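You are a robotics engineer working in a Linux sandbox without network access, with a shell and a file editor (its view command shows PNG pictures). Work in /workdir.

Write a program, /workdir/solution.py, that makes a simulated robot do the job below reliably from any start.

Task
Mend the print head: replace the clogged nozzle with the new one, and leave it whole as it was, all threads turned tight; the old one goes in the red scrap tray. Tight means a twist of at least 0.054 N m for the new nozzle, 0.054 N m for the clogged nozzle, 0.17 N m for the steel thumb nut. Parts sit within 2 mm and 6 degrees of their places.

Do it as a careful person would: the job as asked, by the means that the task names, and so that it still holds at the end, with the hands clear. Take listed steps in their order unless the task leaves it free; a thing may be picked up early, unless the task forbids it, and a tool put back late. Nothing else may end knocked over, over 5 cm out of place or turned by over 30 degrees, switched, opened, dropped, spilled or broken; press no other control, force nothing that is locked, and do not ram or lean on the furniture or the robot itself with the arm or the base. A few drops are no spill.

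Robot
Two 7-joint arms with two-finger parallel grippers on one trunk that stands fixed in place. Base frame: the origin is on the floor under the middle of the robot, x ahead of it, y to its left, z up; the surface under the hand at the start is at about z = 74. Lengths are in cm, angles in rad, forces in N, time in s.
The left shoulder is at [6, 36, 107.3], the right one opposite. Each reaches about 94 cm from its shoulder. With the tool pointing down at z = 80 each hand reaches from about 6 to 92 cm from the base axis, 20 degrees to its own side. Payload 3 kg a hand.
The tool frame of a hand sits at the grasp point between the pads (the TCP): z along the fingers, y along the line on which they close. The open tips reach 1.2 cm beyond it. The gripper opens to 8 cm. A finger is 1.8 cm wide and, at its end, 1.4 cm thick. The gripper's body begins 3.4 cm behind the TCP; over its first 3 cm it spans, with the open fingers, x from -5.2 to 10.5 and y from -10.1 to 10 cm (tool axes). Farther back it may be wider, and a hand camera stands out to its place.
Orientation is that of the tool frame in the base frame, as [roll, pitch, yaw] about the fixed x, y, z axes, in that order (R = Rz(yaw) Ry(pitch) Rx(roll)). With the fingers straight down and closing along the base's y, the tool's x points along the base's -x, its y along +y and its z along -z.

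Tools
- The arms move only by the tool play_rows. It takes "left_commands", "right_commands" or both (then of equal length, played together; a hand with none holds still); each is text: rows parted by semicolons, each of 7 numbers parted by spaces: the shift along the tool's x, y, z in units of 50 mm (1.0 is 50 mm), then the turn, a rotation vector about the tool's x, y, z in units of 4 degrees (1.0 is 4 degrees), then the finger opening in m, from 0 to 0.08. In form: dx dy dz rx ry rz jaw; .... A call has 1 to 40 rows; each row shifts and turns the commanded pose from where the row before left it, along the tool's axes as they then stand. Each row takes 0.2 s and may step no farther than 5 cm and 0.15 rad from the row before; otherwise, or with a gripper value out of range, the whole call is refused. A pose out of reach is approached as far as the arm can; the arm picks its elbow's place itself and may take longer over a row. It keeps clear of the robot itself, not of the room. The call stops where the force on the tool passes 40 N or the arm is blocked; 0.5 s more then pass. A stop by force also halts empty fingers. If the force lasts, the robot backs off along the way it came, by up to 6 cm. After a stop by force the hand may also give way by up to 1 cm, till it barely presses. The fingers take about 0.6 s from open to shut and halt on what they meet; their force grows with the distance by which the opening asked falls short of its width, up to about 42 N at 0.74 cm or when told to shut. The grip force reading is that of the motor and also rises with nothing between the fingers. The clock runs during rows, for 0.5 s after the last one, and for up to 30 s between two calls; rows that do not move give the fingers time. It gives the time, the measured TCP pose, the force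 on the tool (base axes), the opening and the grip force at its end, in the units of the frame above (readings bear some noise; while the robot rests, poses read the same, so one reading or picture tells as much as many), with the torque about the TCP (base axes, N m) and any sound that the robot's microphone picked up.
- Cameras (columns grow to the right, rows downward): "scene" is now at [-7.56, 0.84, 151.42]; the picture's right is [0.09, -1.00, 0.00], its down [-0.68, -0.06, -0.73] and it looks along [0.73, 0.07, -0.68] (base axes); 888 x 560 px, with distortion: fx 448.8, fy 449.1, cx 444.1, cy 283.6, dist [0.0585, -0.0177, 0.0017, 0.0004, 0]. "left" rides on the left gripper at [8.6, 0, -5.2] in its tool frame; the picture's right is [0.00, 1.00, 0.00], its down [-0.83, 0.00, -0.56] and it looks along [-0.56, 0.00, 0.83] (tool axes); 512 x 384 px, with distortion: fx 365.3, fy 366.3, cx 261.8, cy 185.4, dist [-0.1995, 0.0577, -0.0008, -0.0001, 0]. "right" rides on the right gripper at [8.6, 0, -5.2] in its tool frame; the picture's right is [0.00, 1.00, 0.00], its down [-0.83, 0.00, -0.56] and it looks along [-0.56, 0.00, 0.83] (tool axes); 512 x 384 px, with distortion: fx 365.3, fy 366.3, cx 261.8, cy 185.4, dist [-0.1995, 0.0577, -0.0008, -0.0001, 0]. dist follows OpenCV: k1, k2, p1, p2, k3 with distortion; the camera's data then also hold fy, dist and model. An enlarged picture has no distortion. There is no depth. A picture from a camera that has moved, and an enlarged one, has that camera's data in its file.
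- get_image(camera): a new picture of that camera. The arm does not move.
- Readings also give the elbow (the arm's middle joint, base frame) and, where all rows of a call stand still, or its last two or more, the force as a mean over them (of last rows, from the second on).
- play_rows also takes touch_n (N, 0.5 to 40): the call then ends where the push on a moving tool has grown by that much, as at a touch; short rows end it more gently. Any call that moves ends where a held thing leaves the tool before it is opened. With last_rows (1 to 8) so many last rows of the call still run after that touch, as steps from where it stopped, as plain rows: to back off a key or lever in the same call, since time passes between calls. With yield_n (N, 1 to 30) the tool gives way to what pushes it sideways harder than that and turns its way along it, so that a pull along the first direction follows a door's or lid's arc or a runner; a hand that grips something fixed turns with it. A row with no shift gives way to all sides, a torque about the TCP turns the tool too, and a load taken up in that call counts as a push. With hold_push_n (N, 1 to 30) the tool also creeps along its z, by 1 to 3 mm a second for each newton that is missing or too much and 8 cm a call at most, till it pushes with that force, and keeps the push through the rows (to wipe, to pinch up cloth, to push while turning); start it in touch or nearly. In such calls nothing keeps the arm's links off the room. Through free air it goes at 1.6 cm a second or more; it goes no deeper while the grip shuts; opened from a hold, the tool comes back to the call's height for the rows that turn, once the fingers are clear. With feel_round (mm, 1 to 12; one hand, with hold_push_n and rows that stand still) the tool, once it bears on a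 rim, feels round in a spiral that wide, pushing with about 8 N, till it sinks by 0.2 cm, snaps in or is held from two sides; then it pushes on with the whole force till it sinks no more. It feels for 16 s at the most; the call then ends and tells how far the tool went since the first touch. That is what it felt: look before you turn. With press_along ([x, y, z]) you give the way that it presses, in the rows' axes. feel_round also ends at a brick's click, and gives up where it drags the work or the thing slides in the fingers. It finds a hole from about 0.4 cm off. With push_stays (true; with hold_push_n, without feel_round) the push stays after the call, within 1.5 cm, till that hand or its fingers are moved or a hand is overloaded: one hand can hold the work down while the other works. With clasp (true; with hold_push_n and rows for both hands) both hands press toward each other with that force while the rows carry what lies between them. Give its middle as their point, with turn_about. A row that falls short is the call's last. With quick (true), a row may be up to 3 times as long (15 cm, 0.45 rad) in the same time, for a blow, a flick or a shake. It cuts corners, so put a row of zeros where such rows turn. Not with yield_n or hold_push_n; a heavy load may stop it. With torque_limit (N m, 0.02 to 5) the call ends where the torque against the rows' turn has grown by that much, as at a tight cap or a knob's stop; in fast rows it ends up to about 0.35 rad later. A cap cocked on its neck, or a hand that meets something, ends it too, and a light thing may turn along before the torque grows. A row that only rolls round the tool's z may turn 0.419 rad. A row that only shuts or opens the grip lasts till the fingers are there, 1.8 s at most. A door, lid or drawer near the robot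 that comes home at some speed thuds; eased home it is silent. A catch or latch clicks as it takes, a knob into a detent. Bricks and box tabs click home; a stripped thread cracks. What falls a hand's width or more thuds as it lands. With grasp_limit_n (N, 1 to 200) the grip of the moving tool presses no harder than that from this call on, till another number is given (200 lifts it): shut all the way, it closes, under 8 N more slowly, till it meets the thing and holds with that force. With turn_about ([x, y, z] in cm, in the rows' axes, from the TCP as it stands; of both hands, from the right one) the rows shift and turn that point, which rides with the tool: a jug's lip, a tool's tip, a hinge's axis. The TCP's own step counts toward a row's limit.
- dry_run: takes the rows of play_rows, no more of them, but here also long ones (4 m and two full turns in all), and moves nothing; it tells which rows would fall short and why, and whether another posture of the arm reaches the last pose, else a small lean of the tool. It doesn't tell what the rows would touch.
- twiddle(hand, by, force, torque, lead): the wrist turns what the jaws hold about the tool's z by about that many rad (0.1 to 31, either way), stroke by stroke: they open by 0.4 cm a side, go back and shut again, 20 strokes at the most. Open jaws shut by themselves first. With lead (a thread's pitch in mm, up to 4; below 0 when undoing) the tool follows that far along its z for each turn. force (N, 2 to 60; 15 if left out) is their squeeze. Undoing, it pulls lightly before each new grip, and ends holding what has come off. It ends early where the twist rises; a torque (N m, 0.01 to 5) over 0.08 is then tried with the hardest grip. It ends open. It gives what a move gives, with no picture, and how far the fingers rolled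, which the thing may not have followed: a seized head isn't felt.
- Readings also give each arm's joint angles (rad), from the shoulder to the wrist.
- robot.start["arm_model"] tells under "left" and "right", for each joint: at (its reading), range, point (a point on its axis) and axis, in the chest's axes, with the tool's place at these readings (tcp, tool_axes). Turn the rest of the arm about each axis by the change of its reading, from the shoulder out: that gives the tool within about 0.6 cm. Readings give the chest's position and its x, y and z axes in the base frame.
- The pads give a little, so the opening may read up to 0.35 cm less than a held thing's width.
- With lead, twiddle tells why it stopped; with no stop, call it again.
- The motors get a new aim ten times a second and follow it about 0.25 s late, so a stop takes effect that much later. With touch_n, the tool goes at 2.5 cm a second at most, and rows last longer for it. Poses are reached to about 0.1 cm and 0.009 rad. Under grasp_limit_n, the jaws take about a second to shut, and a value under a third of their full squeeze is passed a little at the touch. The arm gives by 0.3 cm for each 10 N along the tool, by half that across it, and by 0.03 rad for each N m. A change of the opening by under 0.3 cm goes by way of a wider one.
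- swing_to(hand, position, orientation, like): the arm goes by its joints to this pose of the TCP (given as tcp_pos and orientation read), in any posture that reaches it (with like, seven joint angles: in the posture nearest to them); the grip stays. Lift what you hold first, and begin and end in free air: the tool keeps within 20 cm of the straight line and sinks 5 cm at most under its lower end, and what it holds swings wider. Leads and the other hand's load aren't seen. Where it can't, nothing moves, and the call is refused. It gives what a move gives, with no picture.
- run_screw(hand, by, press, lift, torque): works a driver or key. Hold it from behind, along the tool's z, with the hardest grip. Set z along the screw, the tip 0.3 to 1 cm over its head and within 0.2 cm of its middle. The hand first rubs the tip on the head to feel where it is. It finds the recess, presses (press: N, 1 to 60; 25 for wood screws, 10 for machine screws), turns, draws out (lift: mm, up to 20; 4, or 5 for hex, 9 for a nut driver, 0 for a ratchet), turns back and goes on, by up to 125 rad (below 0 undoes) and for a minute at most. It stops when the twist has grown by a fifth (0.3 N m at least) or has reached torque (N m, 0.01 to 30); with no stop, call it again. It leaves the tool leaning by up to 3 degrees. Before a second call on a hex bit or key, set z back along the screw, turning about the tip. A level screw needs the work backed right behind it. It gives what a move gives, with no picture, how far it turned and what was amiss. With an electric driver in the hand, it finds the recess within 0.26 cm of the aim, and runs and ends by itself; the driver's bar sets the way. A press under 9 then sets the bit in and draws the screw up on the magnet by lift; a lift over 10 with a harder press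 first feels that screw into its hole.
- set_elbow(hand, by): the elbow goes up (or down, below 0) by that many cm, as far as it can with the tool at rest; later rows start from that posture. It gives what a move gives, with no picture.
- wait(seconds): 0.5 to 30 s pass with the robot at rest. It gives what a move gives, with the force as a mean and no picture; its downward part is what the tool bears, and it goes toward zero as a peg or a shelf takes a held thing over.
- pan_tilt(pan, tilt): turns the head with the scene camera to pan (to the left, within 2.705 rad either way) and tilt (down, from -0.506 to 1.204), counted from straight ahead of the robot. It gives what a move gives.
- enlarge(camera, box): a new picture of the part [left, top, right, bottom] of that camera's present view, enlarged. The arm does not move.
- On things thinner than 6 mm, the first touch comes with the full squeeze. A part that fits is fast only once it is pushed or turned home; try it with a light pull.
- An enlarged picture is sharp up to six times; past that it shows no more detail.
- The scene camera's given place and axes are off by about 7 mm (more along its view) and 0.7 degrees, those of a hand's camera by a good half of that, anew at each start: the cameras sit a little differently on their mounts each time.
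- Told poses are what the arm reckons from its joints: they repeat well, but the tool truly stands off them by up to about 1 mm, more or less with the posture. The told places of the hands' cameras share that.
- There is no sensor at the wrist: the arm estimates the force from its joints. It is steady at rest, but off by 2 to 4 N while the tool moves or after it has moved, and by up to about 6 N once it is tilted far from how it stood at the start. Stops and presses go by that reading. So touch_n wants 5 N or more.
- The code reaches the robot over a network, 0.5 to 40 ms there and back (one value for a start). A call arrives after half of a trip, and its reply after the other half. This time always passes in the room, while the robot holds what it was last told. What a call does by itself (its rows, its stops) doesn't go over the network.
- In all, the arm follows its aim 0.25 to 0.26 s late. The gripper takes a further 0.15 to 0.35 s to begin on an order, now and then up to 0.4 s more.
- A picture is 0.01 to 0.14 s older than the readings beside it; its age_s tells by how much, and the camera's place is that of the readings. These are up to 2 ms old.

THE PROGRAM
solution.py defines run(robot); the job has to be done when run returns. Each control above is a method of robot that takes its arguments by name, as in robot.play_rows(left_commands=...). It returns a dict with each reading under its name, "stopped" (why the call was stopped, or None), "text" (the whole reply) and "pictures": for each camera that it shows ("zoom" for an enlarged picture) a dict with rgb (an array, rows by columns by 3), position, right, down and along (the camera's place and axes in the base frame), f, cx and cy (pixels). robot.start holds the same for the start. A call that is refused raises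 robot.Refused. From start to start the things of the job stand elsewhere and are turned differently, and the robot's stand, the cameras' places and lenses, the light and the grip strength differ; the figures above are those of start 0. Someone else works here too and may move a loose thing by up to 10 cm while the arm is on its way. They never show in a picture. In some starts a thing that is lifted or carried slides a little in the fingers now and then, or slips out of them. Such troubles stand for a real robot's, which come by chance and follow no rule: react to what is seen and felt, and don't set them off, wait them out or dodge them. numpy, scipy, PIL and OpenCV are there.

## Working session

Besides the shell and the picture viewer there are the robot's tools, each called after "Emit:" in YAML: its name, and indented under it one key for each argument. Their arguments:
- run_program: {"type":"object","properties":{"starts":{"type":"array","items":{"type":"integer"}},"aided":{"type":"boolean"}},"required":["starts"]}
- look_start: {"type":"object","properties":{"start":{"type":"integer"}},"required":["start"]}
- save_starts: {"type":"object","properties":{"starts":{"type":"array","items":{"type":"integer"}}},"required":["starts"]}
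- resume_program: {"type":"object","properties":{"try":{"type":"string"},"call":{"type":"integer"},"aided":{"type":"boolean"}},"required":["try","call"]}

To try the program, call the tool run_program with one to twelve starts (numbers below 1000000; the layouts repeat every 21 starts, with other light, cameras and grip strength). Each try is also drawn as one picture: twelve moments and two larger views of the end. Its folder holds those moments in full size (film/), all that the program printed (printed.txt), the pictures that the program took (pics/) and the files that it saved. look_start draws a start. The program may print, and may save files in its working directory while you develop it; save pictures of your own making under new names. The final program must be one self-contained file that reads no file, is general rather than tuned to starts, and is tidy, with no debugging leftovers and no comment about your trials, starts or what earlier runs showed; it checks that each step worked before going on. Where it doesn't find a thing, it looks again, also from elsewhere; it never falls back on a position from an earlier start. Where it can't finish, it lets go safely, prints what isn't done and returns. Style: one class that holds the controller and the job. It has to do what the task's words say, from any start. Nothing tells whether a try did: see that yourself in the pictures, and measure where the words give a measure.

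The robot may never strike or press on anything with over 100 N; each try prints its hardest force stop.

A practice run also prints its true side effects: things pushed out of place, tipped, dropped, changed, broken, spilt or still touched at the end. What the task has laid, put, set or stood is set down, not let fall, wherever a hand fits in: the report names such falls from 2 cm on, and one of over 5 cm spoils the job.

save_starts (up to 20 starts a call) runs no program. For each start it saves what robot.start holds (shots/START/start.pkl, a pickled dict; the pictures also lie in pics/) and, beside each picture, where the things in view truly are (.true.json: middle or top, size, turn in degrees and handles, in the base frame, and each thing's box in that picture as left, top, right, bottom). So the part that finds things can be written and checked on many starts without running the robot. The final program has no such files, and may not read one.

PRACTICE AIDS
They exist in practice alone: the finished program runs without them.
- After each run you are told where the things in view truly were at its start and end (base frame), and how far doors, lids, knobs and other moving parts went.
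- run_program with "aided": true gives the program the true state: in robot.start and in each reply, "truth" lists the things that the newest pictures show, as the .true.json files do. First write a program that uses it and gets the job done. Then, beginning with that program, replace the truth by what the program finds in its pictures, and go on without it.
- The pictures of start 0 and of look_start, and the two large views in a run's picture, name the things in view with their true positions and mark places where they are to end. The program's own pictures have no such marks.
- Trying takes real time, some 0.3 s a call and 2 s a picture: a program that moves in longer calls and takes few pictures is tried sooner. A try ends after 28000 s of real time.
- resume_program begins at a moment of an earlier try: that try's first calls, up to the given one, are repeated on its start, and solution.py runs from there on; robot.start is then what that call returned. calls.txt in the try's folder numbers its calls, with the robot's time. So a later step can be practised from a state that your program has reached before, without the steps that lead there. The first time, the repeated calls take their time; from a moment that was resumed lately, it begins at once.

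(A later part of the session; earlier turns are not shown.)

```bash
cd /workdir && cat src/2_see.py
```

```text
    # ------------------------------------------------------------ seeing

    def look(self, camera, point=None, half=0.0):
        """An enlarged picture that reaches half cm to each side of the point; without a point, the whole view."""
        lens = self.lenses[camera]
        size = vec(*lens.rgb.shape[1::-1])
        centre, extent = size / 2, size / 2
        if point is not None:
            if camera in SIDE:
                lens.tool, lens.told = self.tool(camera)[1], compose(self.tool(camera), self.mounts[camera])
            corrected(lens, self.fixes[camera])
            extent = size / 2 * np.clip(half * pixels_per_cm(lens, point) / (size[0] / 2), 1 / 6, 1)
            centre = np.clip(project(lens, point), extent, size - extent)
        box = np.r_[np.maximum(centre - extent, 0), np.minimum(centre + extent, size)]
        picture = list(self.robot.enlarge(camera=camera, box=box.round(1).tolist())['pictures'].values())[0]
        view = make_view(picture, self.tool(camera)[1] if camera in SIDE else np.eye(3), self.fixes[camera])
        if camera in SIDE:
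            view.blockers = [(gripper(round(self.width(camera), 1)), self.tool(camera))]
        return view

    def in_sight(self, target, stations, without=None):
        """From which of the stations the hand's camera sees the point past the known things."""
        eyes = np.array([to_world(pose_of(station), self.mounts[self.hand][0]) for station in stations])
        return ~hidden(self.bodies(without), eyes, np.tile(target, (len(eyes), 1)))

    def face(self, target, bearings, away, pitch=0, roll=0, without=None):
        """Turns the hand's camera on a point, from one of the bearings (degrees); gives the one taken or None."""
        outward = heading(target - self.shoulder(self.hand))
        place, axes = self.mounts[self.hand]
        options = []
        for (rank, bearing), farther, back in product(enumerate(bearings), (0, 3, 6, 10), (0, 3, 6, 10, 15, 22)):
            angles = outward + bearing * DEG * SIDE[self.hand], pitch * DEG, roll * DEG
            position = (target - attitude(*angles) @ (place + (away + farther) * axes[:, 2])
                        - back * turn(outward * UP)[:, 0])
            options.append((0.1 * (rank + farther + back), self.hand, station_at(position, *angles), bearing))
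        seen = self.in_sight(target, [option[2] for option in options], without)
        plan = self.choose([(cost + 2 * (not clear), *rest) for (cost, *rest), clear in zip(options, seen)],
                           self.obstacles(self.width(), load=True))
        return plan.extra if plan and plan.cost < 5 and plan.gap > 0.5 and self.travel(plan.station) else None

    def scan(self, view, thing, upright_only=False):
        """Where the thing may be in this view: (score, pose), the best first."""
        view, found = behind(view, self.bodies(thing)), []
        ways = [(grip_height(thing, spin), spin) for spin in orientations(thing, thing.tilts[:1 if upright_only else None])]
        for pixel in seeds(view, thing, self.head[0][2] + thing.grip[2]):
            for level in self.levels(thing, view, pixel):
                spot = on_plane(view, pixel, level + 1.2)
                reach = min(np.linalg.norm((spot - self.shoulder(hand))[:2]) for hand in SIDE)
                if len(found) < 45 and reach < 98 and self.charted_gap(spot[None])[0] > -4:
                    poses = [placed(thing, on_plane(view, pixel, level + height), spin) for height, spin in ways]
                    found.append(search(view, thing, poses, 0.35 * thing.size))
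        return sorted(found, key=lambda item: -item[0])

    def spot(self, camera, view, thing, upright_only=False):
        """Takes a closer picture of each likely place in the view, and gives the pose of the thing or None."""
        tried, best = [], (LIKELY, None)
        for score, pose in self.scan(view, thing, upright_only):
            centre = to_world(pose, thing.grip)
            if score < LIKELY / 3 or len(tried) == 5 or best[0] > SURE:
                break
            if all(np.linalg.norm(centre - other) > thing.size / 2 for other in tried):
                tried.append(centre)
                close = self.scan(self.look(camera, centre, 2 + 1.3 * thing.size), thing, upright_only)
                best = max([best] + close[:1], key=lambda item: item[0])
        return best[1]

    def find_head(self):
        for hand in SIDE:
            self.hand = hand
            self.rest()
        self.hand = None
        head, (pan, tilt) = assembly(self.mounted), self.now['head pan, tilt']
        for swing in (0, 0.5, -0.5):
            if swing:
                self.now = self.robot.pan_tilt(pan=pan + swing, tilt=tilt)
                self.lenses['scene'] = make_view(self.robot.get_image(camera='scene')['pictures']['scene'])
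            lens = self.lenses['scene']
            found = [pose for score, pose in self.scan(self.look('scene', on_plane(lens, lens.centre, BENCH), 70), head)
                     if score > 0.15]
            for pose in sorted(found, key=lambda pose: np.linalg.norm(pose[0][:2])):
                view = self.look('scene', pose[0], 48)
                score, pose = search(view, head, [spun(head, pose, a * DEG * UP) for a in range(-15, 16, 5)], 2)
                if score > 0.22:
                    self.head = fit([view], head, pose, (1, 1, 0, 0, 0, 0.2), reaches=(0.6, 0.3, 0.15))[1]
                    return view
        raise RuntimeError('the print head was not found')

    def survey(self):
        """Finds the head and the loose things, chooses the main hand and calibrates it."""
        view = self.find_head()
        self.draw_chart(view)
        for thing in (TRAY, NEW):
            pose = self.spot('scene', view, thing, upright_only=True)
            if pose:
                self.lies[thing.name] = pose
        self.draw_chart(view)
        self.main = max(SIDE, key=lambda hand: min(self.spare_reach(hand, station_at(self.seat(part, 3)[0]))
                                                   for part in (NEW, NUT)))
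        rough = self.head[0]
        self.calibrate(self.main)
        self.touch_head()
        shift = self.head[0] - rough
        self.fixes['scene'][:3] = shift
        self.lies = {name: (position + shift, axes) for name, (position, axes) in self.lies.items()}
        self.draw_chart(corrected(view, self.fixes['scene']))
        for thing in (TRAY, NEW):
            if thing.name not in self.lies:
                self.find(thing)
                self.draw_chart(view)

    def calibrate(self, hand):
        """Sees the head from many sides, and finds both its pose and the hand camera's error from that."""
        self.take_over(hand)
        self.set_jaw(4.0)
        head, views, poses = assembly(self.mounted), [], []
        for bearing, away, pitch, roll in ((0, 24, 0, 0), (-80, 15, -10, 0), (-40, 23, -15, 0), (20, 23, -15, -15),
                                           (50, 14, 0, 10), (100, 23, 0, 15), (160, 15, 15, -10), (185, 23, 30, 0)):
            target = to_world(self.head, vec(0, -1, 5))
            if self.face(target + 4 * UP, [bearing], away - 4, pitch, roll) is None:
                continue
            view = self.look(hand, target, 9 if views else 14)
            score, pose = search(view, head, [spun(head, self.head, a * DEG * UP) for a in (0, -6, 6)], 3 if views else 6)
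            share, pose = fit([view], head, pose, (1, 1, 1, 0.02, 0.02, 0.1), reaches=(0.6, 0.4, 0.2, 0.1))
            if score > 0.15 and share > 0.35:
                if not views and not self.calibrated:
                    self.head = np.r_[pose[0][:2], self.head[0][2]], turn(heading(pose[1][:, 0]) * UP)
                views.append(view)
                poses.append(pose)
        if len(views) < 4:
            raise RuntimeError('the print head could not be measured')
        self.fixes[hand], pose = adjust(views, head, poses, self.head, 0.02 if self.calibrated else 0.3)
        if not self.calibrated:
            self.head = pose
        self.calibrated.add(hand)

    def touch_head(self):
        """Touches the top of the nut to learn the height of the head better than pictures tell it."""
        top = self.seat(NUT, NUT.solids[:, 7].max())[0]
        station = station_at(top + 1.2 * UP, self.stroke_middle(NUT))
        station[:3] -= turn(heading(top - self.shoulder(self.hand)) * UP)[:, 0] * 0.4
        self.set_jaw(0.3)
        self.travel(raised(station, 2))
        rise = self.lower(station, 5, 1.5)
        self.glide(raised(station, rise + 2))
        if abs(rise) > 1:
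            raise RuntimeError('the thumb nut was not where it was seen')
        self.head = self.head[0] + rise * UP, self.head[1]
        self.fixes[self.hand][2] -= rise

    def check_head(self, view):
        """Corrects the head's place for the arm's present posture."""
        if self.held:
            view = behind(view, [(self.held.part, self.load_pose())])
        share, pose = fit([view], assembly(self.mounted), self.head, (0.05, 0.05, 0, 0, 0, 0.001), reaches=(0.2, 0.1, 0.06))
        if share > 0.3:
            self.head = pose

    def check_load(self, view):
        """Measures how the part sits between the fingers; tells whether it was seen there."""
        part, tool, pose = self.held.part, self.tool(), self.load_pose()
        freedom = 0.1, 0.03, 0.15, 0.01, 0.06, 0.02 * (part is DUCT)
        best = fit([view], part, pose, freedom, tool[1], (0.15, 0.1, 0.06))
        for tilt, down in product((0, -10, 10), (0, 0.3, 0.6)) if best[0] < 0.75 else ():
            position, axes = spun(part, pose, tilt * DEG * tool[1][:, 1])
            other = fit([view], part, (position - down * UP, axes), freedom, tool[1], (0.25, 0.12, 0.06))
            best = other if other[0] > best[0] + 0.05 else best
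        if best[0] > 0.45:
            self.held.pose = relative(tool, best[1])
        return best[0] > 0.45

    def seen_seated(self, part, rise=0.0):
        """Looks whether the part sits level in its seat, at about this rise."""
        pose = self.seat(part, rise)
        view = self.look(self.hand, to_world(pose, part.grip), 3 + 0.4 * part.size)
        share, seen = fit([behind(view, self.bodies(part))], part, pose, (0.02, 0.02, 0.2, 0.02, 0.02, 0))
        return share > 0.4 and abs(seen[0][2] - pose[0][2]) < 0.25 and seen[1][2, 2] > np.cos(5 * DEG)

    def close_look(self, thing, radius, share_wanted):
        """Looks at a loose thing where it is thought to be and corrects its pose; tells whether it is there."""
        pose = self.lies[thing.name]
        view = behind(self.look(self.hand, to_world(pose, thing.grip), radius + 1.5 + 0.6 * thing.size), self.bodies(thing))
        is_round = thing.size < 5 and abs(pose[1][2, 2]) > 0.95
        poses = [spun(thing, pose, a * DEG * UP) for a in ((0,) if is_round else (0, -7, 7, -14, 14))]
        score, pose = search(view, thing, poses, radius)
        share, pose = fit([view], thing, pose, (0.3, 0.3, 0, 0, 0, 0 if is_round else 0.1))
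        if score > LIKELY / 2 and share > share_wanted:
            self.lies[thing.name] = pose
            return True
        self.mislay(thing)
        return False

    def mislay(self, thing):
        self.missing[thing.name] = to_world(self.lies.pop(thing.name), thing.grip)

    def outlooks(self, last):
        """Yields (camera, view): over the last place, from the head, and then from all round the print head."""
        for bearings in ((0, 40, -40), (150, 110, 180)):
            if self.face(last, bearings, 24, 10) is not None:
                yield self.hand, self.look(self.hand)
        self.rest()
        yield 'scene', self.look('scene', self.head[0], 48)
        for x, y in ((-12, -24), (8, -24), (8, -8), (-12, -8), (-12, 8), (8, 8), (8, 24), (-12, 24)):
            if self.face(to_world(self.head, vec(x, y, 0)), (120, 150, 90, 180), 27, 25) is not None:
                yield self.hand, self.look(self.hand)

    def find(self, thing):
        """Looks for a thing that is not where it was, and learns how it rests."""
        last = self.missing.pop(thing.name, self.head[0])
        last = np.r_[last[:2], self.head[0][2] + 2]
        if thing is not TRAY and np.linalg.norm((last - self.seat(thing)[0])[:2]) < 3:
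            if self.examine(thing, self.seat(thing, thing.turns * thing.lead)):
                return
        for camera, view in self.outlooks(last):
            pose = self.spot(camera, view, thing)
            if pose and thing is TRAY:
                self.lies[thing.name] = pose
                return
            if pose and self.examine(thing, pose):
                return
        raise RuntimeError('the %s was not found' % thing.name)

    def examine(self, part, rough):
        """Sees a part from two sides to tell which way up it is; tells whether it is there at all."""
        centre, views, bearings = to_world(rough, part.grip), [], (20, 60, -20, 100, -60, 140, 180)
        for _ in range(2):
            bearing = self.face(centre, bearings, 15 + 0.4 * part.size)
            if bearing is None:
                return False
            views.append(behind(self.look(self.hand, centre, 3 + 0.5 * part.size), self.bodies()))
            bearings = sorted(bearings, key=lambda other: abs(abs(other - bearing) - 100))[:3]
        share, pose = best_stance(views, part, rough)
        if share > 0.5:
            self.lies[part.name] = pose
        return share > 0.5
```

```bash
cd /workdir && cat src/3_job.py
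```

```text
    # ------------------------------------------------------------ handling

    def seat(self, part, rise=0.0):
        return to_world(self.head, part.seat + rise * UP), self.head[1]

    def grasps(self, part, pose, hands, attitudes, holds):
        """Options for choose: each attitude with each hold, which shifts the part across and out of the fingers."""
        centre, options = to_world(pose, part.grip), []
        floor = to_world(pose, wire(part, 0.3))[:, 2].min() + 0.17
        seen = self.in_sight(centre, [station_at(centre + 4.5 * UP, *angles) for angles in attitudes], part)
        for (yaw, pitch, roll), clear in zip(attitudes, seen):
            axes = attitude(yaw, pitch, roll)
            upright = upright_pitch(pose[1][:, 2] @ axes)
            tips = np.abs(axes[2]) @ vec(0.95, part.opening / 2 + 1.4, 1.2)
            cost = 0.2 * abs(pitch) + 0.3 * (abs(roll) > 0.01) + 2.5 * abs(roll) + 2 * (not clear)
            cost += sum(3 * max(0, 1 - angle_between(axes, miss) / 0.6) for miss in self.misses)
            if part is not OLD:
                cost += (0.6 * (abs(upright) > 0.05) + 0.7 * abs(upright)
                         + 5 * abs(upright - np.clip(upright, *vec(*part.span) * DEG)))
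            for aside, out in holds:
                position = centre - axes @ vec(aside, 0, part.depth + out)
                position[2] = max(position[2], floor + tips)
                hold = purchase(part, relative((position, axes), pose))
                options += [(cost + abs(aside) + 2 * out + 8 * max(0, 0.6 - hold) + 2.5 * (hand != self.main)
                             + 0.1 * self.unwound(hand, centre, yaw)[1], hand, station_at(position, yaw, pitch, roll), None)
                            for hand in hands if hold > 0.3]
        return options

    def plan_grasp(self, part, near=None):
        """The best way to take a loose part: a coarse search, unless a plan is at hand, and a fine one round it."""
        pose, obstacles = self.lies[part.name], self.obstacles(part.opening, part)
        yaws = grip_yaws(part, pose)
        if near is None:
            attitudes = list(product(yaws, np.arange(-30, 51, 10) * DEG, np.arange(-20, 21, 10) * DEG))
            near = self.choose(self.grasps(part, pose, SIDE, attitudes, [(0, 0), (0.45, 0.2), (-0.45, 0.2)]), obstacles)
        if near is None:
            return None
        yaw, pitch, roll = near.station[3:]
        steps = vec(0, -5, 5) * DEG
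        yaws = yaw + steps if len(yaws) > 2 else [min(yaws, key=lambda other: abs(wrap(other - yaw)))]
        attitudes = list(product(yaws, pitch + steps, np.clip(roll + steps, -20 * DEG, 20 * DEG)))
        holds = list(product((0, 0.3, -0.3, 0.55, -0.55), (0, 0.2)))
        plan = self.choose(self.grasps(part, pose, [near.hand], attitudes, holds), obstacles)
        return plan if plan and plan.gap > 0 else None

    def placings(self, point, pitch, yaws, resting=True):
        """Options for choose that bring the held part to rest on a point, or else its grip point there."""
        part, pose = self.held.part, self.held.pose
        centre = to_world(pose, part.grip)
        if resting:
            point = point - UP * ((to_world(pose, wire(part, 0.3)) - centre) @ attitude(0, pitch)[2]).min()
        now = self.station()[3]
        return [(0.1 * abs(self.unwound(self.hand, point, yaw)[0] - now), self.hand,
                 station_at(point - attitude(yaw, pitch) @ centre, yaw, pitch), None) for yaw in yaws]

    def close_on(self, part, pose):
        """Shuts the fingers on a part that rests in this pose; tells whether they hold it."""
        self.set_jaw(0.0, part.squeeze)
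        if abs(self.width() - part.width) > 0.25:
            return False
        self.held = Record(part=part, pose=squared(part, relative(self.tool(), pose)))
        self.lies.pop(part.name, None)
        return True

    def let_go(self):
        """Opens the fingers and leaves upward; gives the pose in which the part was left."""
        part, pose, self.held = self.held.part, self.load_pose(), None
        self.set_jaw(part.opening)
        self.glide(raised(self.station(), 3.5), 0.75)
        return pose

    def pick_up(self, part):
        """Takes a loose part from wherever it is; tells whether the hand holds it."""
        share_wanted, plan = 0.6, None
        if part.name not in self.lies:
            self.set_jaw(4.0)
            self.find(part)
            share_wanted = 0.35
        for height, radius in ((8, 2.5), (3.5, 0.8)):
            plan = self.plan_grasp(part, plan)
            if plan is None:
                raise RuntimeError('there is no room to take the %s' % part.name)
            if plan.hand not in self.calibrated:
                self.calibrate(plan.hand)
            self.take_over(plan.hand)
            self.set_jaw(part.opening)
            before = self.lies[part.name]
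            if not self.travel(raised(plan.station, height)):
                return self.miss(part, plan.station)
            if not self.close_look(part, radius, share_wanted):
                return self.miss(part, plan.station) if share_wanted < 0.5 else False
        pose = self.lies[part.name]
        station = plan.station + station_at(to_world(pose, part.grip) - to_world(before, part.grip),
                                            Rotation.from_matrix(pose[1] @ before[1].T).as_rotvec()[2])
        self.settle(raised(station, 3.5), 0.05)
        if self.lower(station, 7) < 0.15:
            self.settle(station)
            if self.close_on(part, pose):
                self.misses = []
                self.glide(raised(station, 3.5), 0.5)
                return bool(self.held)
        return self.miss(part, station)

    def miss(self, part, station):
        """Backs off after a grasp that failed, and notes to try another."""
        self.misses.append(attitude(*station[3:]))
        self.set_jaw(part.opening)
        self.glide(raised(self.station(), 4), 1.0)
        if part.name in self.lies:
            self.mislay(part)
        return False

    def lower_load(self, station):
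        """Carries the part over a station and lowers it; gives how far above the station it touched, or None."""
        if self.travel(raised(station, 1.5)) and self.held:
            left = self.lower(station, 5, 1.0)
            if self.held and left > -0.8:
                return left
        self.glide(raised(self.station(), 2), 1.0)
        return None

    def free_spots(self, part):
        """Pairs of (cost, point) for the pieces of bare bench round the head that have room for the part."""
        spots = to_world(self.head, np.moveaxis(np.mgrid[-32:32:0.5, -32:32:0.5, 0:1][..., 0], 0, -1))
        bare = np.uint8(sample(self.chart.view, self.chart.bare, spots, 0))
        bench = cv2.fillConvexPoly(0 * bare, cv2.convexHull(cv2.findNonZero(bare)), 1)
        margins, edges = (0.5 * distance_transform_edt(np.pad(mask, 1))[1:-1:3, 1:-1:3].ravel() - part.size / 2
                          for mask in (bare, bench))
        spots = spots[::3, ::3].reshape(-1, 3)
        gaps = np.min([distance(thing.solids, to_local(pose, spots)) for thing, pose in self.bodies()], 0) - part.size / 2
        costs = (0.12 * np.linalg.norm(spots - self.head[0], axis=1) + 0.03 * np.linalg.norm(spots, axis=1)
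                 + 0.3 * np.maximum(0, 4 - margins) + 0.6 * np.maximum(0, 5 - gaps) + 0.25 * np.maximum(0, 12 - edges))
        return [(costs[k], spots[k]) for k in costs.argsort() if margins[k] > 0.5 and gaps[k] > 2]

    def park(self):
        """Sets the held part on free bench, as nearly upright as the hand can; tells whether it stands there."""
        part = self.held.part
        upright = upright_pitch(self.held.pose[1][:, 2])
        pitches = [upright] + list(np.clip(upright, *vec(*part.span) * DEG) * vec(1, 0.85, 0.7))
        options = [(cost + more + 6 * abs(pitch - upright), *rest) for cost, spot in self.free_spots(part)[:100]
                   for pitch in pitches if -0.9 < pitch < 1.45 for more, *rest in self.placings(spot, pitch, YAWS)]
        plan = self.choose(options, self.obstacles(part.opening))
        if plan is None or plan.gap < 0:
            raise RuntimeError('there is no room to put the %s down' % part.name)
        left = self.lower_load(plan.station)
        if left is None:
            return False
        sure = abs(self.width() - part.width) < 0.3 and abs(left) < 0.5 and abs(plan.station[4] - upright) < 0.1
        position, axes = self.let_go()
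        self.lies[part.name] = np.r_[position[:2], self.head[0][2]], turn(heading(axes[:, 0]) * UP)
        if not sure:
            self.mislay(part)
        return sure

    def approach_seat(self, part, station):
        """Brings the open fingers round a mounted part, by way of a look at the head."""
        self.take_over(self.main)
        self.set_jaw(part.opening)
        for _ in range(3):
            self.travel(raised(station, 3.5))
            before = self.head[0]
            self.check_head(self.look(self.hand, self.seat(part)[0], 6))
            station = station + station_at(self.head[0] - before)
            self.settle(raised(station, 3.5), 0.06)
            if self.lower(station, 7) < 0.15:
                self.settle(station)
                return station
        raise RuntimeError('the fingers do not get round the %s' % part.name)

    def pull_off(self, part):
        attitudes = [(yaw, 0, 0) for yaw in grip_yaws(part, self.seat(part))]
        plan = self.choose(self.grasps(part, self.seat(part), [self.main], attitudes, [(0, 0)]),
                           self.obstacles(part.opening, part))
        if plan is None:
            raise RuntimeError('the %s is out of reach' % part.name)
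        station = self.approach_seat(part, plan.station)
        if not self.close_on(part, self.seat(part)):
            raise RuntimeError('the %s could not be gripped' % part.name)
        self.mounted.remove(part)
        self.glide(raised(station, part.entry + 1.5), 0.3)

    # ------------------------------------------------------------ threads

    def stroke_middle(self, part):
        """The yaw halfway through a stroke: the fingers pass the duct's ring, and the wrist stays in its range."""
        centre = self.seat(part)[0]
        across = [self.unwound(self.main, centre, heading(self.head[1][:, 0]) + a * DEG) for a in (90, -90)]
        return min(across, key=lambda item: item[1])[0]

    def stroke_start(self, part, sense, rise):
        centre = to_world(self.seat(part, rise), part.grip) + self.felt
        return station_at(centre + part.depth * UP, self.stroke_middle(part) - sense * part.stroke / 2)

    def stroke(self, part, sense, rise, press=0.0):
        """Grips the part and turns it one stroke; sense 1 undoes. How it drags the hand tells where its axis is."""
        start = self.stroke_start(part, sense, rise)
        self.believe_reading()
        pressed = [raised(start, -press)] if press else []
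        end = raised(start, -press) + station_at(0 * UP, sense * part.stroke)
        way = [start, start] + pressed + between(raised(start, -press), end, 1, 0.41)
        if self.play(way, [part.opening] + [0.0] * (len(way) - 1), grasp_limit_n=part.wrench):
            drag = np.eye(3) - np.outer(attitude(end[3])[:, 0], attitude(start[3])[:, 0])
            self.felt += 0.4 * np.clip(np.linalg.solve(drag, self.tool()[0] - end[:3]), -0.1, 0.1) * [1, 1, 0]
        return abs(self.width() - part.width) < 0.25

    def wind_back(self, part, sense):
        here = self.station()
        ends = [station_at(here[:3], yaw) for yaw in (here[3], self.stroke_start(part, sense, 0)[3])]
        self.play([here] + between(*ends, 1, 0.41), part.opening)

    def follows(self):
        """Pulls lightly, and tells whether the part in the fingers comes along."""
        here, low = self.station(), self.tool()[0][2]
        for pull in (0.2, 0.45):
            self.glide(raised(here, pull), 0.1)
            if self.tool()[0][2] - low < pull - 0.13:
                self.glide(here, 0.15)
                return False
        return True

    def unscrew(self, part):
        thread, step = part.turns * part.lead, part.lead * part.stroke / (2 * np.pi)
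        self.approach_seat(part, self.stroke_start(part, 1, 0))
        for count in range(int(2 * thread / step)):
            if not self.stroke(part, 1, min(count * step, thread)):
                raise RuntimeError('the fingers lost the %s' % part.name)
            if (count + 1.5) * step > thread:
                carried = squared(part, relative(self.tool(), self.seat(part, thread)))
                if self.follows():
                    self.mounted.remove(part)
                    self.held = Record(part=part, pose=carried)
                    self.glide(raised(self.station(), part.entry + 1), 0.3)
                    return
            self.wind_back(part, 1)
        raise RuntimeError('the %s does not come off' % part.name)

    def tighten(self, part):
        """Turns the part home till its teeth are seen to stay while the fingers slip; tells whether they do."""
        thread, step = part.turns * part.lead, part.lead * part.stroke / (2 * np.pi)
        self.approach_seat(part, self.stroke_start(part, -1, thread))
        before, still = None, 0
        for count in range(int(2 * thread / step)):
            gripped = self.stroke(part, -1, max(thread - count * step, 0), 0.06 if count < 4 else 0)
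            self.wind_back(part, -1)
            if gripped and (count + 4) * step >= thread:
                view = self.look(self.hand, to_world(self.seat(part), part.grip), 2.5)
                teeth = knurl(view, part, fit([view], part, self.seat(part), (0.1, 0.1, 0, 0, 0, 0))[1])
                still = still + 1 if before is not None and abs(np.angle(teeth / before)) < 1 else 0
                before = teeth
            if not gripped or still >= 2 and (count - 1) * step >= thread:
                break
        self.glide(raised(self.station(), 3.5), 1.0)
        return still >= 2 and self.seen_seated(part)

    # ------------------------------------------------------------ the job

    def seatings(self, rise, yaws):
        """Options for choose that hold the part upright over its seat."""
        part, axes = self.held.part, self.held.pose[1]
        pitch = upright_pitch(axes[:, 2])
        if part is DUCT:
            yaws = [heading(self.head[1][:, 0]) - heading(attitude(0, pitch) @ axes[:, 0])]
        return self.placings(to_world(self.seat(part, rise), part.grip), pitch, yaws, resting=False)

    def set_in(self):
        """Lowers the held part into its seat and lets it go; tells whether it went in."""
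        part = self.held.part
        thread, over = part.turns * part.lead, part.entry + 0.5
        plan = self.choose(self.seatings(thread + 0.5 * (part is NEW), YAWS), self.obstacles(part.opening))
        if not plan or plan.gap < 0.05 or not part.span[0] - 6 < plan.station[4] / DEG < part.span[1] + 6:
            return False
        yaw = plan.station[3]
        for nudge in (0, 0, 0.2, -0.2, 0.4, -0.4):
            if not self.held or not self.travel(self.seating(over, yaw)) or not self.held:
                return False
            view = self.look(self.hand, self.seat(part, over)[0], 3.5 + 0.4 * part.size)
            if abs(self.width() - part.width) > 0.3 or not self.check_load(view):
                return False
            self.check_head(view)
            above, station = (self.seating(rise, yaw) + station_at(nudge * turn(yaw * UP)[:, 0])
                              for rise in (over - 0.2, thread))
            self.glide(above, 1.0)
            self.settle(above, 0.04)
            if self.held and self.lower(station, 7 if part is COVER else 5, 0.4) < part.slack and self.held:
                self.lies[part.name] = self.let_go()
                if self.seen_seated(part, thread):
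                    del self.lies[part.name]
                    self.mounted.append(part)
                    return True
                self.mislay(part)
                return False
            self.glide(raised(above, 0.4), 0.5)
        return False

    def seating(self, rise, yaw):
        station = self.seatings(rise, [yaw])[0][2]
        station[3] = self.unwound(self.hand, station[:3], station[3])[0]
        return station

    def scrap(self):
        """Lays the held part in the tray; tells whether it is there."""
        part = self.held.part
        upright = upright_pitch(self.held.pose[1][:, 2])
        for _ in range(4):
            if TRAY.name not in self.lies:
                self.find(TRAY)
            if not self.held:
                return False
            before = self.lies[TRAY.name][0]
            plan = self.choose([(cost + 2 * abs(np.cos(pitch - upright)) + 0.3 * abs(pitch - 0.4), *rest)
                                for pitch in vec(-25, 0, 25, 35) * DEG
                                for cost, *rest in self.placings(before + 0.4 * UP, pitch, YAWS)], self.obstacles(part.opening))
            if plan is None or plan.gap < 0:
                raise RuntimeError('the scrap tray is out of reach')
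            if self.travel(raised(plan.station, 4)) and self.close_look(TRAY, 3, 0.3) and self.held:
                left = self.lower_load(plan.station + station_at(self.lies[TRAY.name][0] - before))
                if left is not None and left < 1.2:
                    self.let_go()
                    return True
        return False

    def take_off(self, part):
        if part.lead:
            self.unscrew(part)
        else:
            self.pull_off(part)
        for _ in range(ATTEMPTS):
            if not self.held:
                self.set_jaw(4.0)
                self.find(part)
                if self.put_away(part):
                    return
            if (self.held or self.pick_up(part)) and (self.scrap() if part is OLD else self.park()):
                return
        raise RuntimeError('the %s could not be put away' % part.name)

    def put_away(self, part):
        """Whether a part that has slipped may stay where it is: the clogged nozzle in the tray, others off the head."""
        centre = to_world(self.lies[part.name], part.grip)
        if part is OLD:
            return TRAY.name in self.lies and (np.abs(to_local(self.lies[TRAY.name], centre)) < (4, 5, 2)).all()
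        return distance(FRAME.solids, to_local(self.head, centre)) > part.size / 2

    def put_on(self, part):
        for _ in range(ATTEMPTS):
            if (self.held or self.pick_up(part)) and self.set_in():
                if not part.lead or self.tighten(part):
                    return
                self.unscrew(part)
            elif self.held:
                self.park()
        raise RuntimeError('the %s does not go into its seat' % part.name)

    def steps(self):
        return ([('survey the bench', self.survey)]
                + [('take off the ' + part.name, partial(self.take_off, part)) for part in (NUT, DUCT, COVER, OLD)]
                + [('put on the ' + part.name, partial(self.put_on, part)) for part in (NEW, COVER, DUCT, NUT)]
                + [('clear the hands', self.rest)])

    def give_up(self):
        """Sets down what the hand holds, and takes the hand out of the way."""
        if self.hand is None:
            return
        self.aim[self.hand] = self.tool()
        for _ in range(2):
            if self.held:
                self.park()
        if not self.held:
            self.set_jaw(min(self.width() + 1, 8.0))
            self.glide(raised(self.station(), 4), 1.0)
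            self.rest()

    def work(self):
        steps = self.steps()
        for done, (_, step) in enumerate(steps):
            try:
                step()
            except (RuntimeError, self.robot.Refused) as trouble:
                print('Stopped: %s. Not done: %s.' % (trouble, '; '.join(name for name, _ in steps[done:])))
                with suppress(RuntimeError, self.robot.Refused):
                    self.give_up()
                return
        print('The nozzle is changed and the print head is together again.')


def run(robot):
    Repair(robot).work()
```

```bash
cd /workdir && sed -n 285,365p src/0_head.py; cat dev/hook.py; cat dev/build.py dev/ed.py dev/lg.sh; cat lab/lib.py lab/t3.py lab/t5.py; nproc
```

```text
    return YAWS if abs(pose[1][2, 2]) > 0.98 else heading(pose[1][:, 2]) + vec(0, 180) * DEG


def squared(part, pose):
    """A part's pose in the tool frame once the pads have centred it and turned it parallel to them."""
    across = pose[1][:, 0] if part is DUCT else np.cross(pose[1][:, 2], np.cross([0, 1, 0], pose[1][:, 2]))
    position, axes = spun(part, pose, np.cross(across, [0, np.sign(across[1]), 0]) / np.linalg.norm(across))
    return position - to_world((position, axes), part.grip) * [0, 1, 0], axes


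def purchase(part, pose):
    """The length of the part's gripping band that lies well between the pads, from its pose in the tool frame."""
    x, _, z = to_world(pose, part.grip + np.linspace(-0.5, 0.5, 11)[:, None] * part.band * UP).T
    return part.band * np.clip((0.85 - np.maximum(np.abs(x), np.abs(z - 0.3))) / 0.25, 0, 1).mean()


def upright_pitch(axis):
    """The hand's pitch at which a part stands upright, given the part's axis in the tool frame."""
    return np.arctan2(axis[0], -axis[2])


# ---------------------------------------------------------------- pictures

def make_view(picture, tool=np.eye(3), fix=np.zeros(6)):
    """A pinhole picture; fix is the camera's error of place and turn, in the axes of tool."""
    rgb = np.asarray(picture['rgb'])
    axes = np.array([picture['right'], picture['down'], picture['along']], float).T
    view = Record(rgb=rgb, tone=cv2.GaussianBlur(np.sqrt(rgb.astype(np.float32)), (0, 0), 1), tool=tool,
                  told=(vec(*picture['position']), axes), f=picture['f'], centre=vec(picture['cx'], picture['cy']),
                  blockers=[])
    return corrected(view, fix)


def corrected(view, fix):
    view.pose = view.told[0] + view.tool @ fix[:3], turn(view.tool @ fix[3:]) @ view.told[1]
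    return view


def behind(view, bodies):
    """The same view, with these bodies also in the way."""
    return Record(**dict(vars(view), blockers=view.blockers + bodies))


def project(view, points):
    local = to_local(view.pose, points)
    return view.centre + view.f * local[..., :2] / np.maximum(local[..., 2:], 0.5)


def on_plane(view, pixels, z):
    """Where the rays of these pixels meet the level z."""
    flat = (np.asarray(pixels, float) - view.centre) / view.f
    rays = np.concatenate([flat, np.ones_like(flat[..., :1])], -1) @ view.pose[1].T
    return view.pose[0] + rays * (z - view.pose[0][2]) / np.minimum(rays[..., 2:], -0.02)


def pixels_per_cm(view, point):
    return view.f / max(to_local(view.pose, point)[2], 3)


def palette(view):
    """One mask for each colour, after a white balance on the grey bench."""
    if not hasattr(view, 'masks'):
        rgb = cv2.GaussianBlur(view.rgb.astype(np.float32), (0, 0), 1)
        some = rgb[::4, ::4].reshape(-1, 3)
        grey = some[(some.min(1) > 0.72 * some.max(1)) & (some.max(1) > 70) & (some.max(1) < 250)]
        white = np.median(grey, 0) if len(grey) > 200 else np.full(3, 150)
        hue, sat, val = cv2.split(cv2.cvtColor(rgb / np.float32(white), cv2.COLOR_RGB2HSV))
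        view.hsv = hue, sat, val
        view.masks = np.array([val >= 0, (sat < 0.3) & (val > 0.35), val < 0.55,
                               ((hue > 345) | (hue < 8)) & (sat > 0.4), (hue > 12) & (hue < 31) & (sat > 0.4),
                               (hue > 31) & (hue < 58) & (sat > 0.4), (hue > 195) & (hue < 240) & (sat > 0.5),
                               (hue > 255) & (hue < 325) & (sat > 0.17),
                               (hue > 8) & (hue < 45) & (sat > 0.22) & (val < 0.5)])
    return view.masks


def in_view(view, thing, pose, points):
    """Which of a thing's own points neither it nor another body hides."""
    return ~hidden([(thing, pose)] + view.blockers, view.pose[0], to_world(pose, points))




# ================= dev harness =================
import pickle as _pk, time as _t, traceback as _tb, base64 as _b64, zlib as _z, sys as _sys
np.set_printoptions(precision=2, suppress=True, linewidth=200)
_log = open('log.txt', 'w')
def L(*a):
    print(*a, file=_log); _log.flush()
def _short(x):
    if not x: return ''
    return 'TOUCH' if 'as much as was as' in x else 'SLIP' if 'left the tool' in x else x[:200]
class Proxy:
    def __init__(s, robot, n0=0):
        s.__dict__.update(r=robot, n=n0, truth={}, t=0, job=None)
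    def __getattr__(s, name):
        f = getattr(s.r, name)
        if name in ('start', 'Refused'): return f
        def g(**kw):
            o = f(**kw); s.n += 1; s.t = o.get('time', s.t)
            if 'truth' in o and o.get('pictures'):
                s.truth = {}
                for t in o['truth']:
                    if 'centre' in t or 'top' in t: s.truth[t['name']] = t
            if name == 'play_rows':
                h = 'left' if 'left_commands' in kw else 'right'
                odd = {k: v for k, v in o.items() if k in ('heard',) or 'reach' in k}
                if o['stopped'] or odd or VERBOSE:
                    L('   #%d t%.0f' % (s.n, s.t), _sys._getframe(3).f_code.co_name, _sys._getframe(4).f_code.co_name, o[h+'_tcp_pos'], 'F', o[h+'_wrist_force'], 'w', o[h+'_gripper_width'], 'T', o[h+'_torque'][2], _short(o['stopped']), str(odd)[:400] if odd else '')
            return o
        return g
_TN = {'thumb nut': 'steel thumb nut', 'heater cover': 'silicone heater cover', 'scrap tray': 'red scrap tray'}
def _tru(job, thing):
    t = job.robot.truth.get(_TN.get(thing.name, thing.name))
    return t and (t.get('centre', t.get('top')), t.get('yaw'), t.get('tilt'))
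def _est(thing, pose):
    c = to_world(pose, vec(0.45, -0.8, 1) if thing is DUCT else thing.solids[:, 7].max() / 2 * UP)
    return '%s yaw %.0f tilt %.1f' % (c, heading(pose[1][:, 0]) / DEG - 90, np.arccos(np.clip(pose[1][2, 2], -1, 1)) / DEG)
_search, _fit, _knurl = search, fit, knurl
_J = []
def search(view, thing, poses, radius):
    r = _search(view, thing, poses, radius); who = _sys._getframe(1).f_code.co_name
    if who not in ('scan', 'best_stance'): L('      search', who, thing.name, '%.2f' % r[0])
    return r
def fit(views, thing, pose, *a, **k):
    r = _fit(views, thing, pose, *a, **k); job = _J[0]; who = _sys._getframe(1).f_code.co_name
    if who in ('judged', '<listcomp>'): return r
    if who == 'check_load' and k.get('x', a[-1])[0] > 0.2: return r
    L('      fit', who, thing.name, 'v%s' % getattr(views[-1], 'id', '?'), '%.2f' % r[0], 'moved', to_world(r[1], thing.grip) - to_world(pose, thing.grip),
      _est(thing, r[1]), 'TRUE', _tru(job, thing))
    _pk.dump((thing, pose, r[1], a, k, views[-1].pose, views[-1].blockers), open('fit_%s_%s.pkl' % (getattr(views[-1], 'id', 'x'), thing.name.split()[0]), 'wb'))
    return r
_best = best_stance
def best_stance(views, part, rough):
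    r = _best(views, part, rough); L('      stance', part.name, [v.id for v in views], '%.2f' % r[0], _est(part, r[1]), 'axis', r[1][1][:, 2], 'TRUE', _tru(_J[0], part))
    _pk.dump((part.name, rough, [v.id for v in views], [v.blockers for v in views]), open('stance_%d.pkl' % views[-1].id, 'wb')); return r
def knurl(view, part, pose):
    r = _knurl(view, part, pose); L('      knurl %.3f %.0f' % (abs(r), np.angle(r) / DEG)); return r
class Dev(Repair):
    def look(s, camera, point=None, half=0.0):
        v = Repair.look(s, camera, point, half); v.id = s.robot.n
        _pk.dump(dict(jpg=cv2.imencode('.png', v.rgb[..., ::-1])[1], told=v.told, tool=v.tool, f=v.f, centre=v.centre, fix=s.fixes[camera].copy(), camera=camera,
                      blockers=v.blockers, truth=s.robot.truth, head=s.head, mounted=[p.name for p in s.mounted], lies=dict(s.lies), held=s.held,
                      who=_sys._getframe(1).f_code.co_name, now={k: x for k, x in s.now.items() if k not in ('pictures', 'truth', 'text')}), open('view_%d.pkl' % v.id, 'wb'))
        return v
    def scan(s, view, thing, *a, **k):
        r = Repair.scan(s, view, thing, *a, **k)
        L('      scan', thing.name, 'v%s' % view.id, len(r), ['%.2f %s' % (sc, _est(thing, p)) for sc, p in r[:3]], 'TRUE', _tru(s, thing)); return r
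    def choose(s, options, obstacles):
        t = _t.time(); r = Repair.choose(s, options, obstacles)
        L('    choose', _sys._getframe(1).f_code.co_name, len(options), r and '%s %s yaw %.0f pitch %.0f roll %.0f cost %.2f room %s spare %.1f' % (r.hand, r.station[:3], r.station[3] / DEG, r.station[4] / DEG, r.station[5] / DEG, r.cost, np.array(s.room(r.station, obstacles)), s.spare_reach(r.hand, r.station)), '%.1fs' % (_t.time() - t)); return r
def _trace(name):
    def f(s, *a, **k):
        L('  >', name, '#%d t%.0f' % (s.robot.n, s.robot.t), *[x.name for x in a if hasattr(x, 'name')])
        r = getattr(Repair, name)(s, *a, **k)
        if name == 'calibrate' or name == 'touch_head': L('    fix', s.fixes[s.hand][:3], s.fixes[s.hand][3:] / DEG, 'head', s.head[0], '%.2f' % (heading(s.head[1][:, 0]) / DEG))
        if name == 'check_load' and s.held: L('      load', _est(s.held.part, s.load_pose()))
        if isinstance(r, (bool, np.bool_, float)): L('  <', name, r)
        return r
    setattr(Dev, name, f)
for _n in 'calibrate touch_head find examine miss pick_up park set_in scrap unscrew tighten pull_off follows lower let_go close_on seen_seated put_away check_load'.split():
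    if hasattr(Repair, _n): _trace(_n)
def _events():
    x = open('log.txt').read()
    print({k: x.count(v) for k, v in dict(drops='DROPPED', injected='INJECT', finds='> find', misses='> miss', parks='> park', setins='> set_in', reach='out of reach').items() if v in x})
def _dropped(s):
    r = Repair.dropped(s)
    if r: L('  DROPPED', '#%d' % s.robot.n, s.missing)
    return r
Dev.dropped = _dropped
_count = {}
def _play(s, stations, jaws=None, **o):
    if DROPS and s.held and not o and len(stations) > 4 and jaws is None and _sys._getframe(1).f_code.co_name == 'travel':
        part = s.held.part
        if _count.get(part.name, 0) < 2 and _J[1].random() < DROPS:
            _count[part.name] = _count.get(part.name, 0) + 1
            k = int(_J[1].integers(0, len(stations) - 1)); way = list(stations[:k + 3])
            way += [way[-1]] * (k + 9 - len(way))
            L('  INJECT', part.name, way[k][:3])
            Repair.play(s, way, [0] * k + [part.opening + 0.5] * 3 + [0] * 6)
            return False
    return Repair.play(s, stations, jaws, **o)
Dev.play = _play
def _state(job):
    d = {k: v for k, v in vars(job).items() if k != 'robot'}
    d['mounted'] = [p.name for p in job.mounted]; d['now'] = None
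    return d
def run(robot):
    px = Proxy(robot, RESUME[2] if RESUME else 0); t0 = _t.time()
    if RESUME:
        job = Dev.__new__(Dev); vars(job).update(_pk.loads(_z.decompress(_b64.b64decode(RESUME[0])))); job.robot = px; job.now = robot.start
        job.mounted = [THINGS[n] for n in job.mounted]
    else: job = Dev(px)
    _J[:] = [job, np.random.default_rng(int(abs(robot.start['left_tcp_pos'][0]) * 1000) + SEED)]
    for i, (name, step) in enumerate(job.steps()):
        if RESUME and i < RESUME[1]: continue
        if i >= UNTIL: break
        L('==', i, name, '#%d t%.0f real %.0f' % (px.n, px.t, _t.time() - t0))
        _pk.dump((px.n, _state(job)), open('state_%d.pkl' % i, 'wb'))
        try: step()
        except Exception as e:
            L(_tb.format_exc()); print('FAILED', name, '#%d' % px.n, repr(e)[:150]); _events(); job.give_up(); return
    if EXTRA: EXTRA(job)
    _events(); print('done #%d t%.0f real %.0f' % (px.n, px.t, _t.time() - t0))
"""build.py [final] | [until=N] [verbose] [resume=runs/xxx:step] [extra=file]"""
import sys,glob,pickle,zlib,base64
a=dict(x.split('=') if '=' in x else (x,1) for x in sys.argv[1:])
src=''.join(open(f).read() for f in sorted(glob.glob('/workdir/src/[0-9]_*.py')))
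if 'final' not in a:
    res=None
    if 'resume' in a:
        d,i=a['resume'].split(':'); n,st=pickle.load(open(f'/workdir/{d}/state_{i}.pkl','rb'))
        for v in list(st['lenses'].values())+([st['chart'].view] if st['chart'] else []):
            for k in('masks','hsv','tone'): vars(v).pop(k,None)
            v.rgb=v.rgb*0
        res=(base64.b64encode(zlib.compress(pickle.dumps(st))).decode(),int(i),n); print('resume at call',n)
    src+=f"\nRESUME={res!r}\nUNTIL={a.get('until',99)}\nVERBOSE={'verbose' in a}\nEXTRA=None\nDROPS={a.get('drops',0)}\nSEED={a.get('seed',0)}\n"+open('/workdir/dev/hook.py').read()
    if 'extra' in a: src+=open(a['extra']).read()
open('/workdir/solution.py','w').write(src); compile(src,'s','exec')
import re
class F:
    def __init__(s,n): s.n='/workdir/src/'+n; s.t=open(s.n).read()
    def rep(s,a,b,count=1):
        assert a in s.t,('missing',a[:70]); assert count!=1 or s.t.count(a)==1,('many',a[:70]); s.t=s.t.replace(a,b); return s
    def fn(s,name,new):
        """replace a whole def"""
        m=re.search(r'^( *)def %s\('%name,s.t,re.M); assert m,name
        ind=m.group(1); e=re.search(r'\n\n+(?= {0,%d}\S)'%len(ind),s.t[m.end():])
        end=m.end()+e.start() if e else len(s.t.rstrip('\n'))
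        s.t=s.t[:m.start()]+new.strip('\n')+s.t[end:]; return s
    def save(s): open(s.n,'w').write(s.t)
#!/bin/bash
# lg.sh dir [from-step] [width] [to-step]
grep -v "glide settle\|set_jaw\|wind_back\|> lower\|> let_go\|> close_on\|glide let_go\|fit calibrate\|search calibrate\|search close_look\|> seen_seated\|choose face\|> examine\|< examine True\|> put_away\|> check_load\|< check_load True\|< seen_seated True\|< close_on True\|> follows\|glide follows\|fit tighten" /workdir/runs/$1/log.txt | awk '!/^   #/ || /TOUCH|SLIP|heard|stopped|reach/' | sed -n "/^== ${2:-}/,/^== ${4:-99}/p" | sed 's/  */ /g; s/print head/head/; s/TRUE None//; s/\(lower -\?[0-9]*\.[0-9][0-9]\)[0-9e-]*/\1/' | grep -v "< lower -\?0.0" | cut -c1-${3:-190}
import pickle,time,sys
exec(open('/workdir/src/0_head.py').read())
np.set_printoptions(precision=2,suppress=True,linewidth=160)
def load(f): return pickle.load(open(f,'rb'))
def draw(v,thing,pose,im=None,s=2,col=(0,255,0),step=.12):
    if im is None: im=cv2.resize(np.ascontiguousarray(v.rgb[...,::-1]),None,fx=s,fy=s,interpolation=cv2.INTER_CUBIC)
    P,T=visible_edges(v,thing,pose,step)
    for u in project(v,to_world(pose,P)):
        if np.abs(u).max()<5000: cv2.circle(im,tuple(np.round(((u+.5)*s-.5)*16).astype(int)),12,col,-1,cv2.LINE_AA,4)
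    return im
def sheet(ims,cols,out='/workdir/tmp/m.png'):
    h=max(i.shape[0] for i in ims); w=max(i.shape[1] for i in ims)
    W=np.zeros((h*((len(ims)+cols-1)//cols),w*cols,3),np.uint8)
    for k,i in enumerate(ims): W[k//cols*h:k//cols*h+i.shape[0],k%cols*w:k%cols*w+i.shape[1]]=i
    cv2.imwrite(out,W)
def tr(T,n):
    for t in T:
        if n in t['name'] and ('centre' in t or 'top' in t): return t
import glob
def V(path):
    d=load(path); rgb=cv2.imdecode(d['jpg'],1)[...,::-1].copy()
    v=Record(rgb=rgb,tone=cv2.GaussianBlur(np.sqrt(rgb.astype(np.float32)),(0,0),1),tool=d['tool'],told=d['told'],f=d['f'],centre=d['centre'],blockers=d['blockers'],d=d)
    return corrected(v,d['fix'])
def job(run,step):
    g=globals()
    if 'Repair' not in g: exec(''.join(open(f).read() for f in sorted(glob.glob('/workdir/src/[1-9]_*.py'))),g)
    n,st=load(f'/workdir/runs/{run}/state_{step}.pkl'); j=Repair.__new__(Repair); vars(j).update(st); j.mounted=[THINGS[k] for k in j.mounted]
    j.now={'chest position':[0,0,107.3]}
    return j
def chartim(j,x0=55,x1=115,y0=-55,y1=45,s=10):
    X,Y=np.meshgrid(np.arange(x1,x0,-1/s),np.arange(y1,y0,-1/s),indexing='ij')
    h=j.heights(np.c_[X.ravel(),Y.ravel(),0*X.ravel()]).reshape(X.shape)
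    im=cv2.applyColorMap(np.uint8(np.clip(h*16,0,255)),cv2.COLORMAP_TURBO)
    return im,lambda p:(int((y1-p[1])*s),int((x1-p[0])*s))
# all stored two-view examinations: locate vs truth
exec(open('/workdir/lab/lib.py').read())
import re
from multiprocessing import Pool
TN={'thumb nut':'steel thumb nut','heater cover':'silicone heater cover'}
def one(f):
    name,rough,ids,bl=load(f); part=THINGS[name]; run=f.split('/')[1]
    vs=[V(f'runs/{run}/view_{i}.pkl') for i in ids]
    for v,b in zip(vs,bl): v.blockers=b
    c=rough if len(rough)==3 else to_world(rough,part.grip)
    t=time.time(); s,p=locate(vs,part,c); T=vs[-1].d['truth'].get(TN.get(name,name)) or vs[0].d['truth'].get(TN.get(name,name))
    mid=to_world(p,vec(0.45,-0.8,1) if part is DUCT else part.solids[:,7].max()/2*UP); tilt=np.arccos(np.clip(p[1][2,2],-1,1))/DEG
    there=T and np.linalg.norm(c-T['centre'])<4.5
    return (there,s,'%s:%d %s %.2f err %.2f dtilt %.0f (true %s) rough %.1f %.0fs'%(run[2:].replace('_start','/'),ids[-1],name.split()[0],s,np.linalg.norm(mid-T['centre']) if T else 99,tilt-T['tilt'] if T else 0,T and T['tilt'],np.linalg.norm(c-T['centre']) if T else 99,time.time()-t))
cv2.setNumThreads(1)
fs=sorted(sum([glob.glob(f'runs/{a}/stance_*.pkl') for a in sys.argv[1:]],[]))
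R=Pool(2).map(one,fs,1)
print('PRESENT',np.sort([r[1] for r in R if r[0]])); [print(r[2]) for r in R if r[0] and (r[1]<0.65 or float(r[2].split()[4])>0.35 or abs(float(r[2].split()[6]))>6)]
print('ABSENT',np.sort([r[1] for r in R if not r[0]])[-8:]); [print(r[2]) for r in R if not r[0] and r[1]>0.45]
exec(open('/workdir/lab/lib.py').read())
ims=[]
for a in sys.argv[1:]:
    run,n=a.split(':'); run=glob.glob('runs/0*'+run.replace('/','_start'))[-1]
    name,rough,ids,bl=load(f'{run}/stance_{n}.pkl'); part=THINGS[name]
    vs=[V(f'{run}/view_{i}.pkl') for i in ids]
    for v,b in zip(vs,bl): v.blockers=b
    s,p=locate(vs,part,rough if len(rough)==3 else to_world(rough,part.grip))
    print(a,'%.2f'%s,[round(search(v,part,[p],.1)[0],2) for v in vs],[round(fit([v],part,p,(.001,0,0,0,0,0),reaches=(.06,))[0],2) for v in vs])
    for v in vs:
        im=draw(v,part,p,s=2,step=.2); u=project(v,to_world(p,part.grip))*2; k=300/(2*1.6*part.size*pixels_per_cm(v,p[0]))
        ims.append(cv2.warpAffine(im,np.array([[k,0,150-k*u[0]],[0,k,150-k*u[1]]]),(300,300),flags=cv2.INTER_AREA))
sheet(ims,4)
2
```

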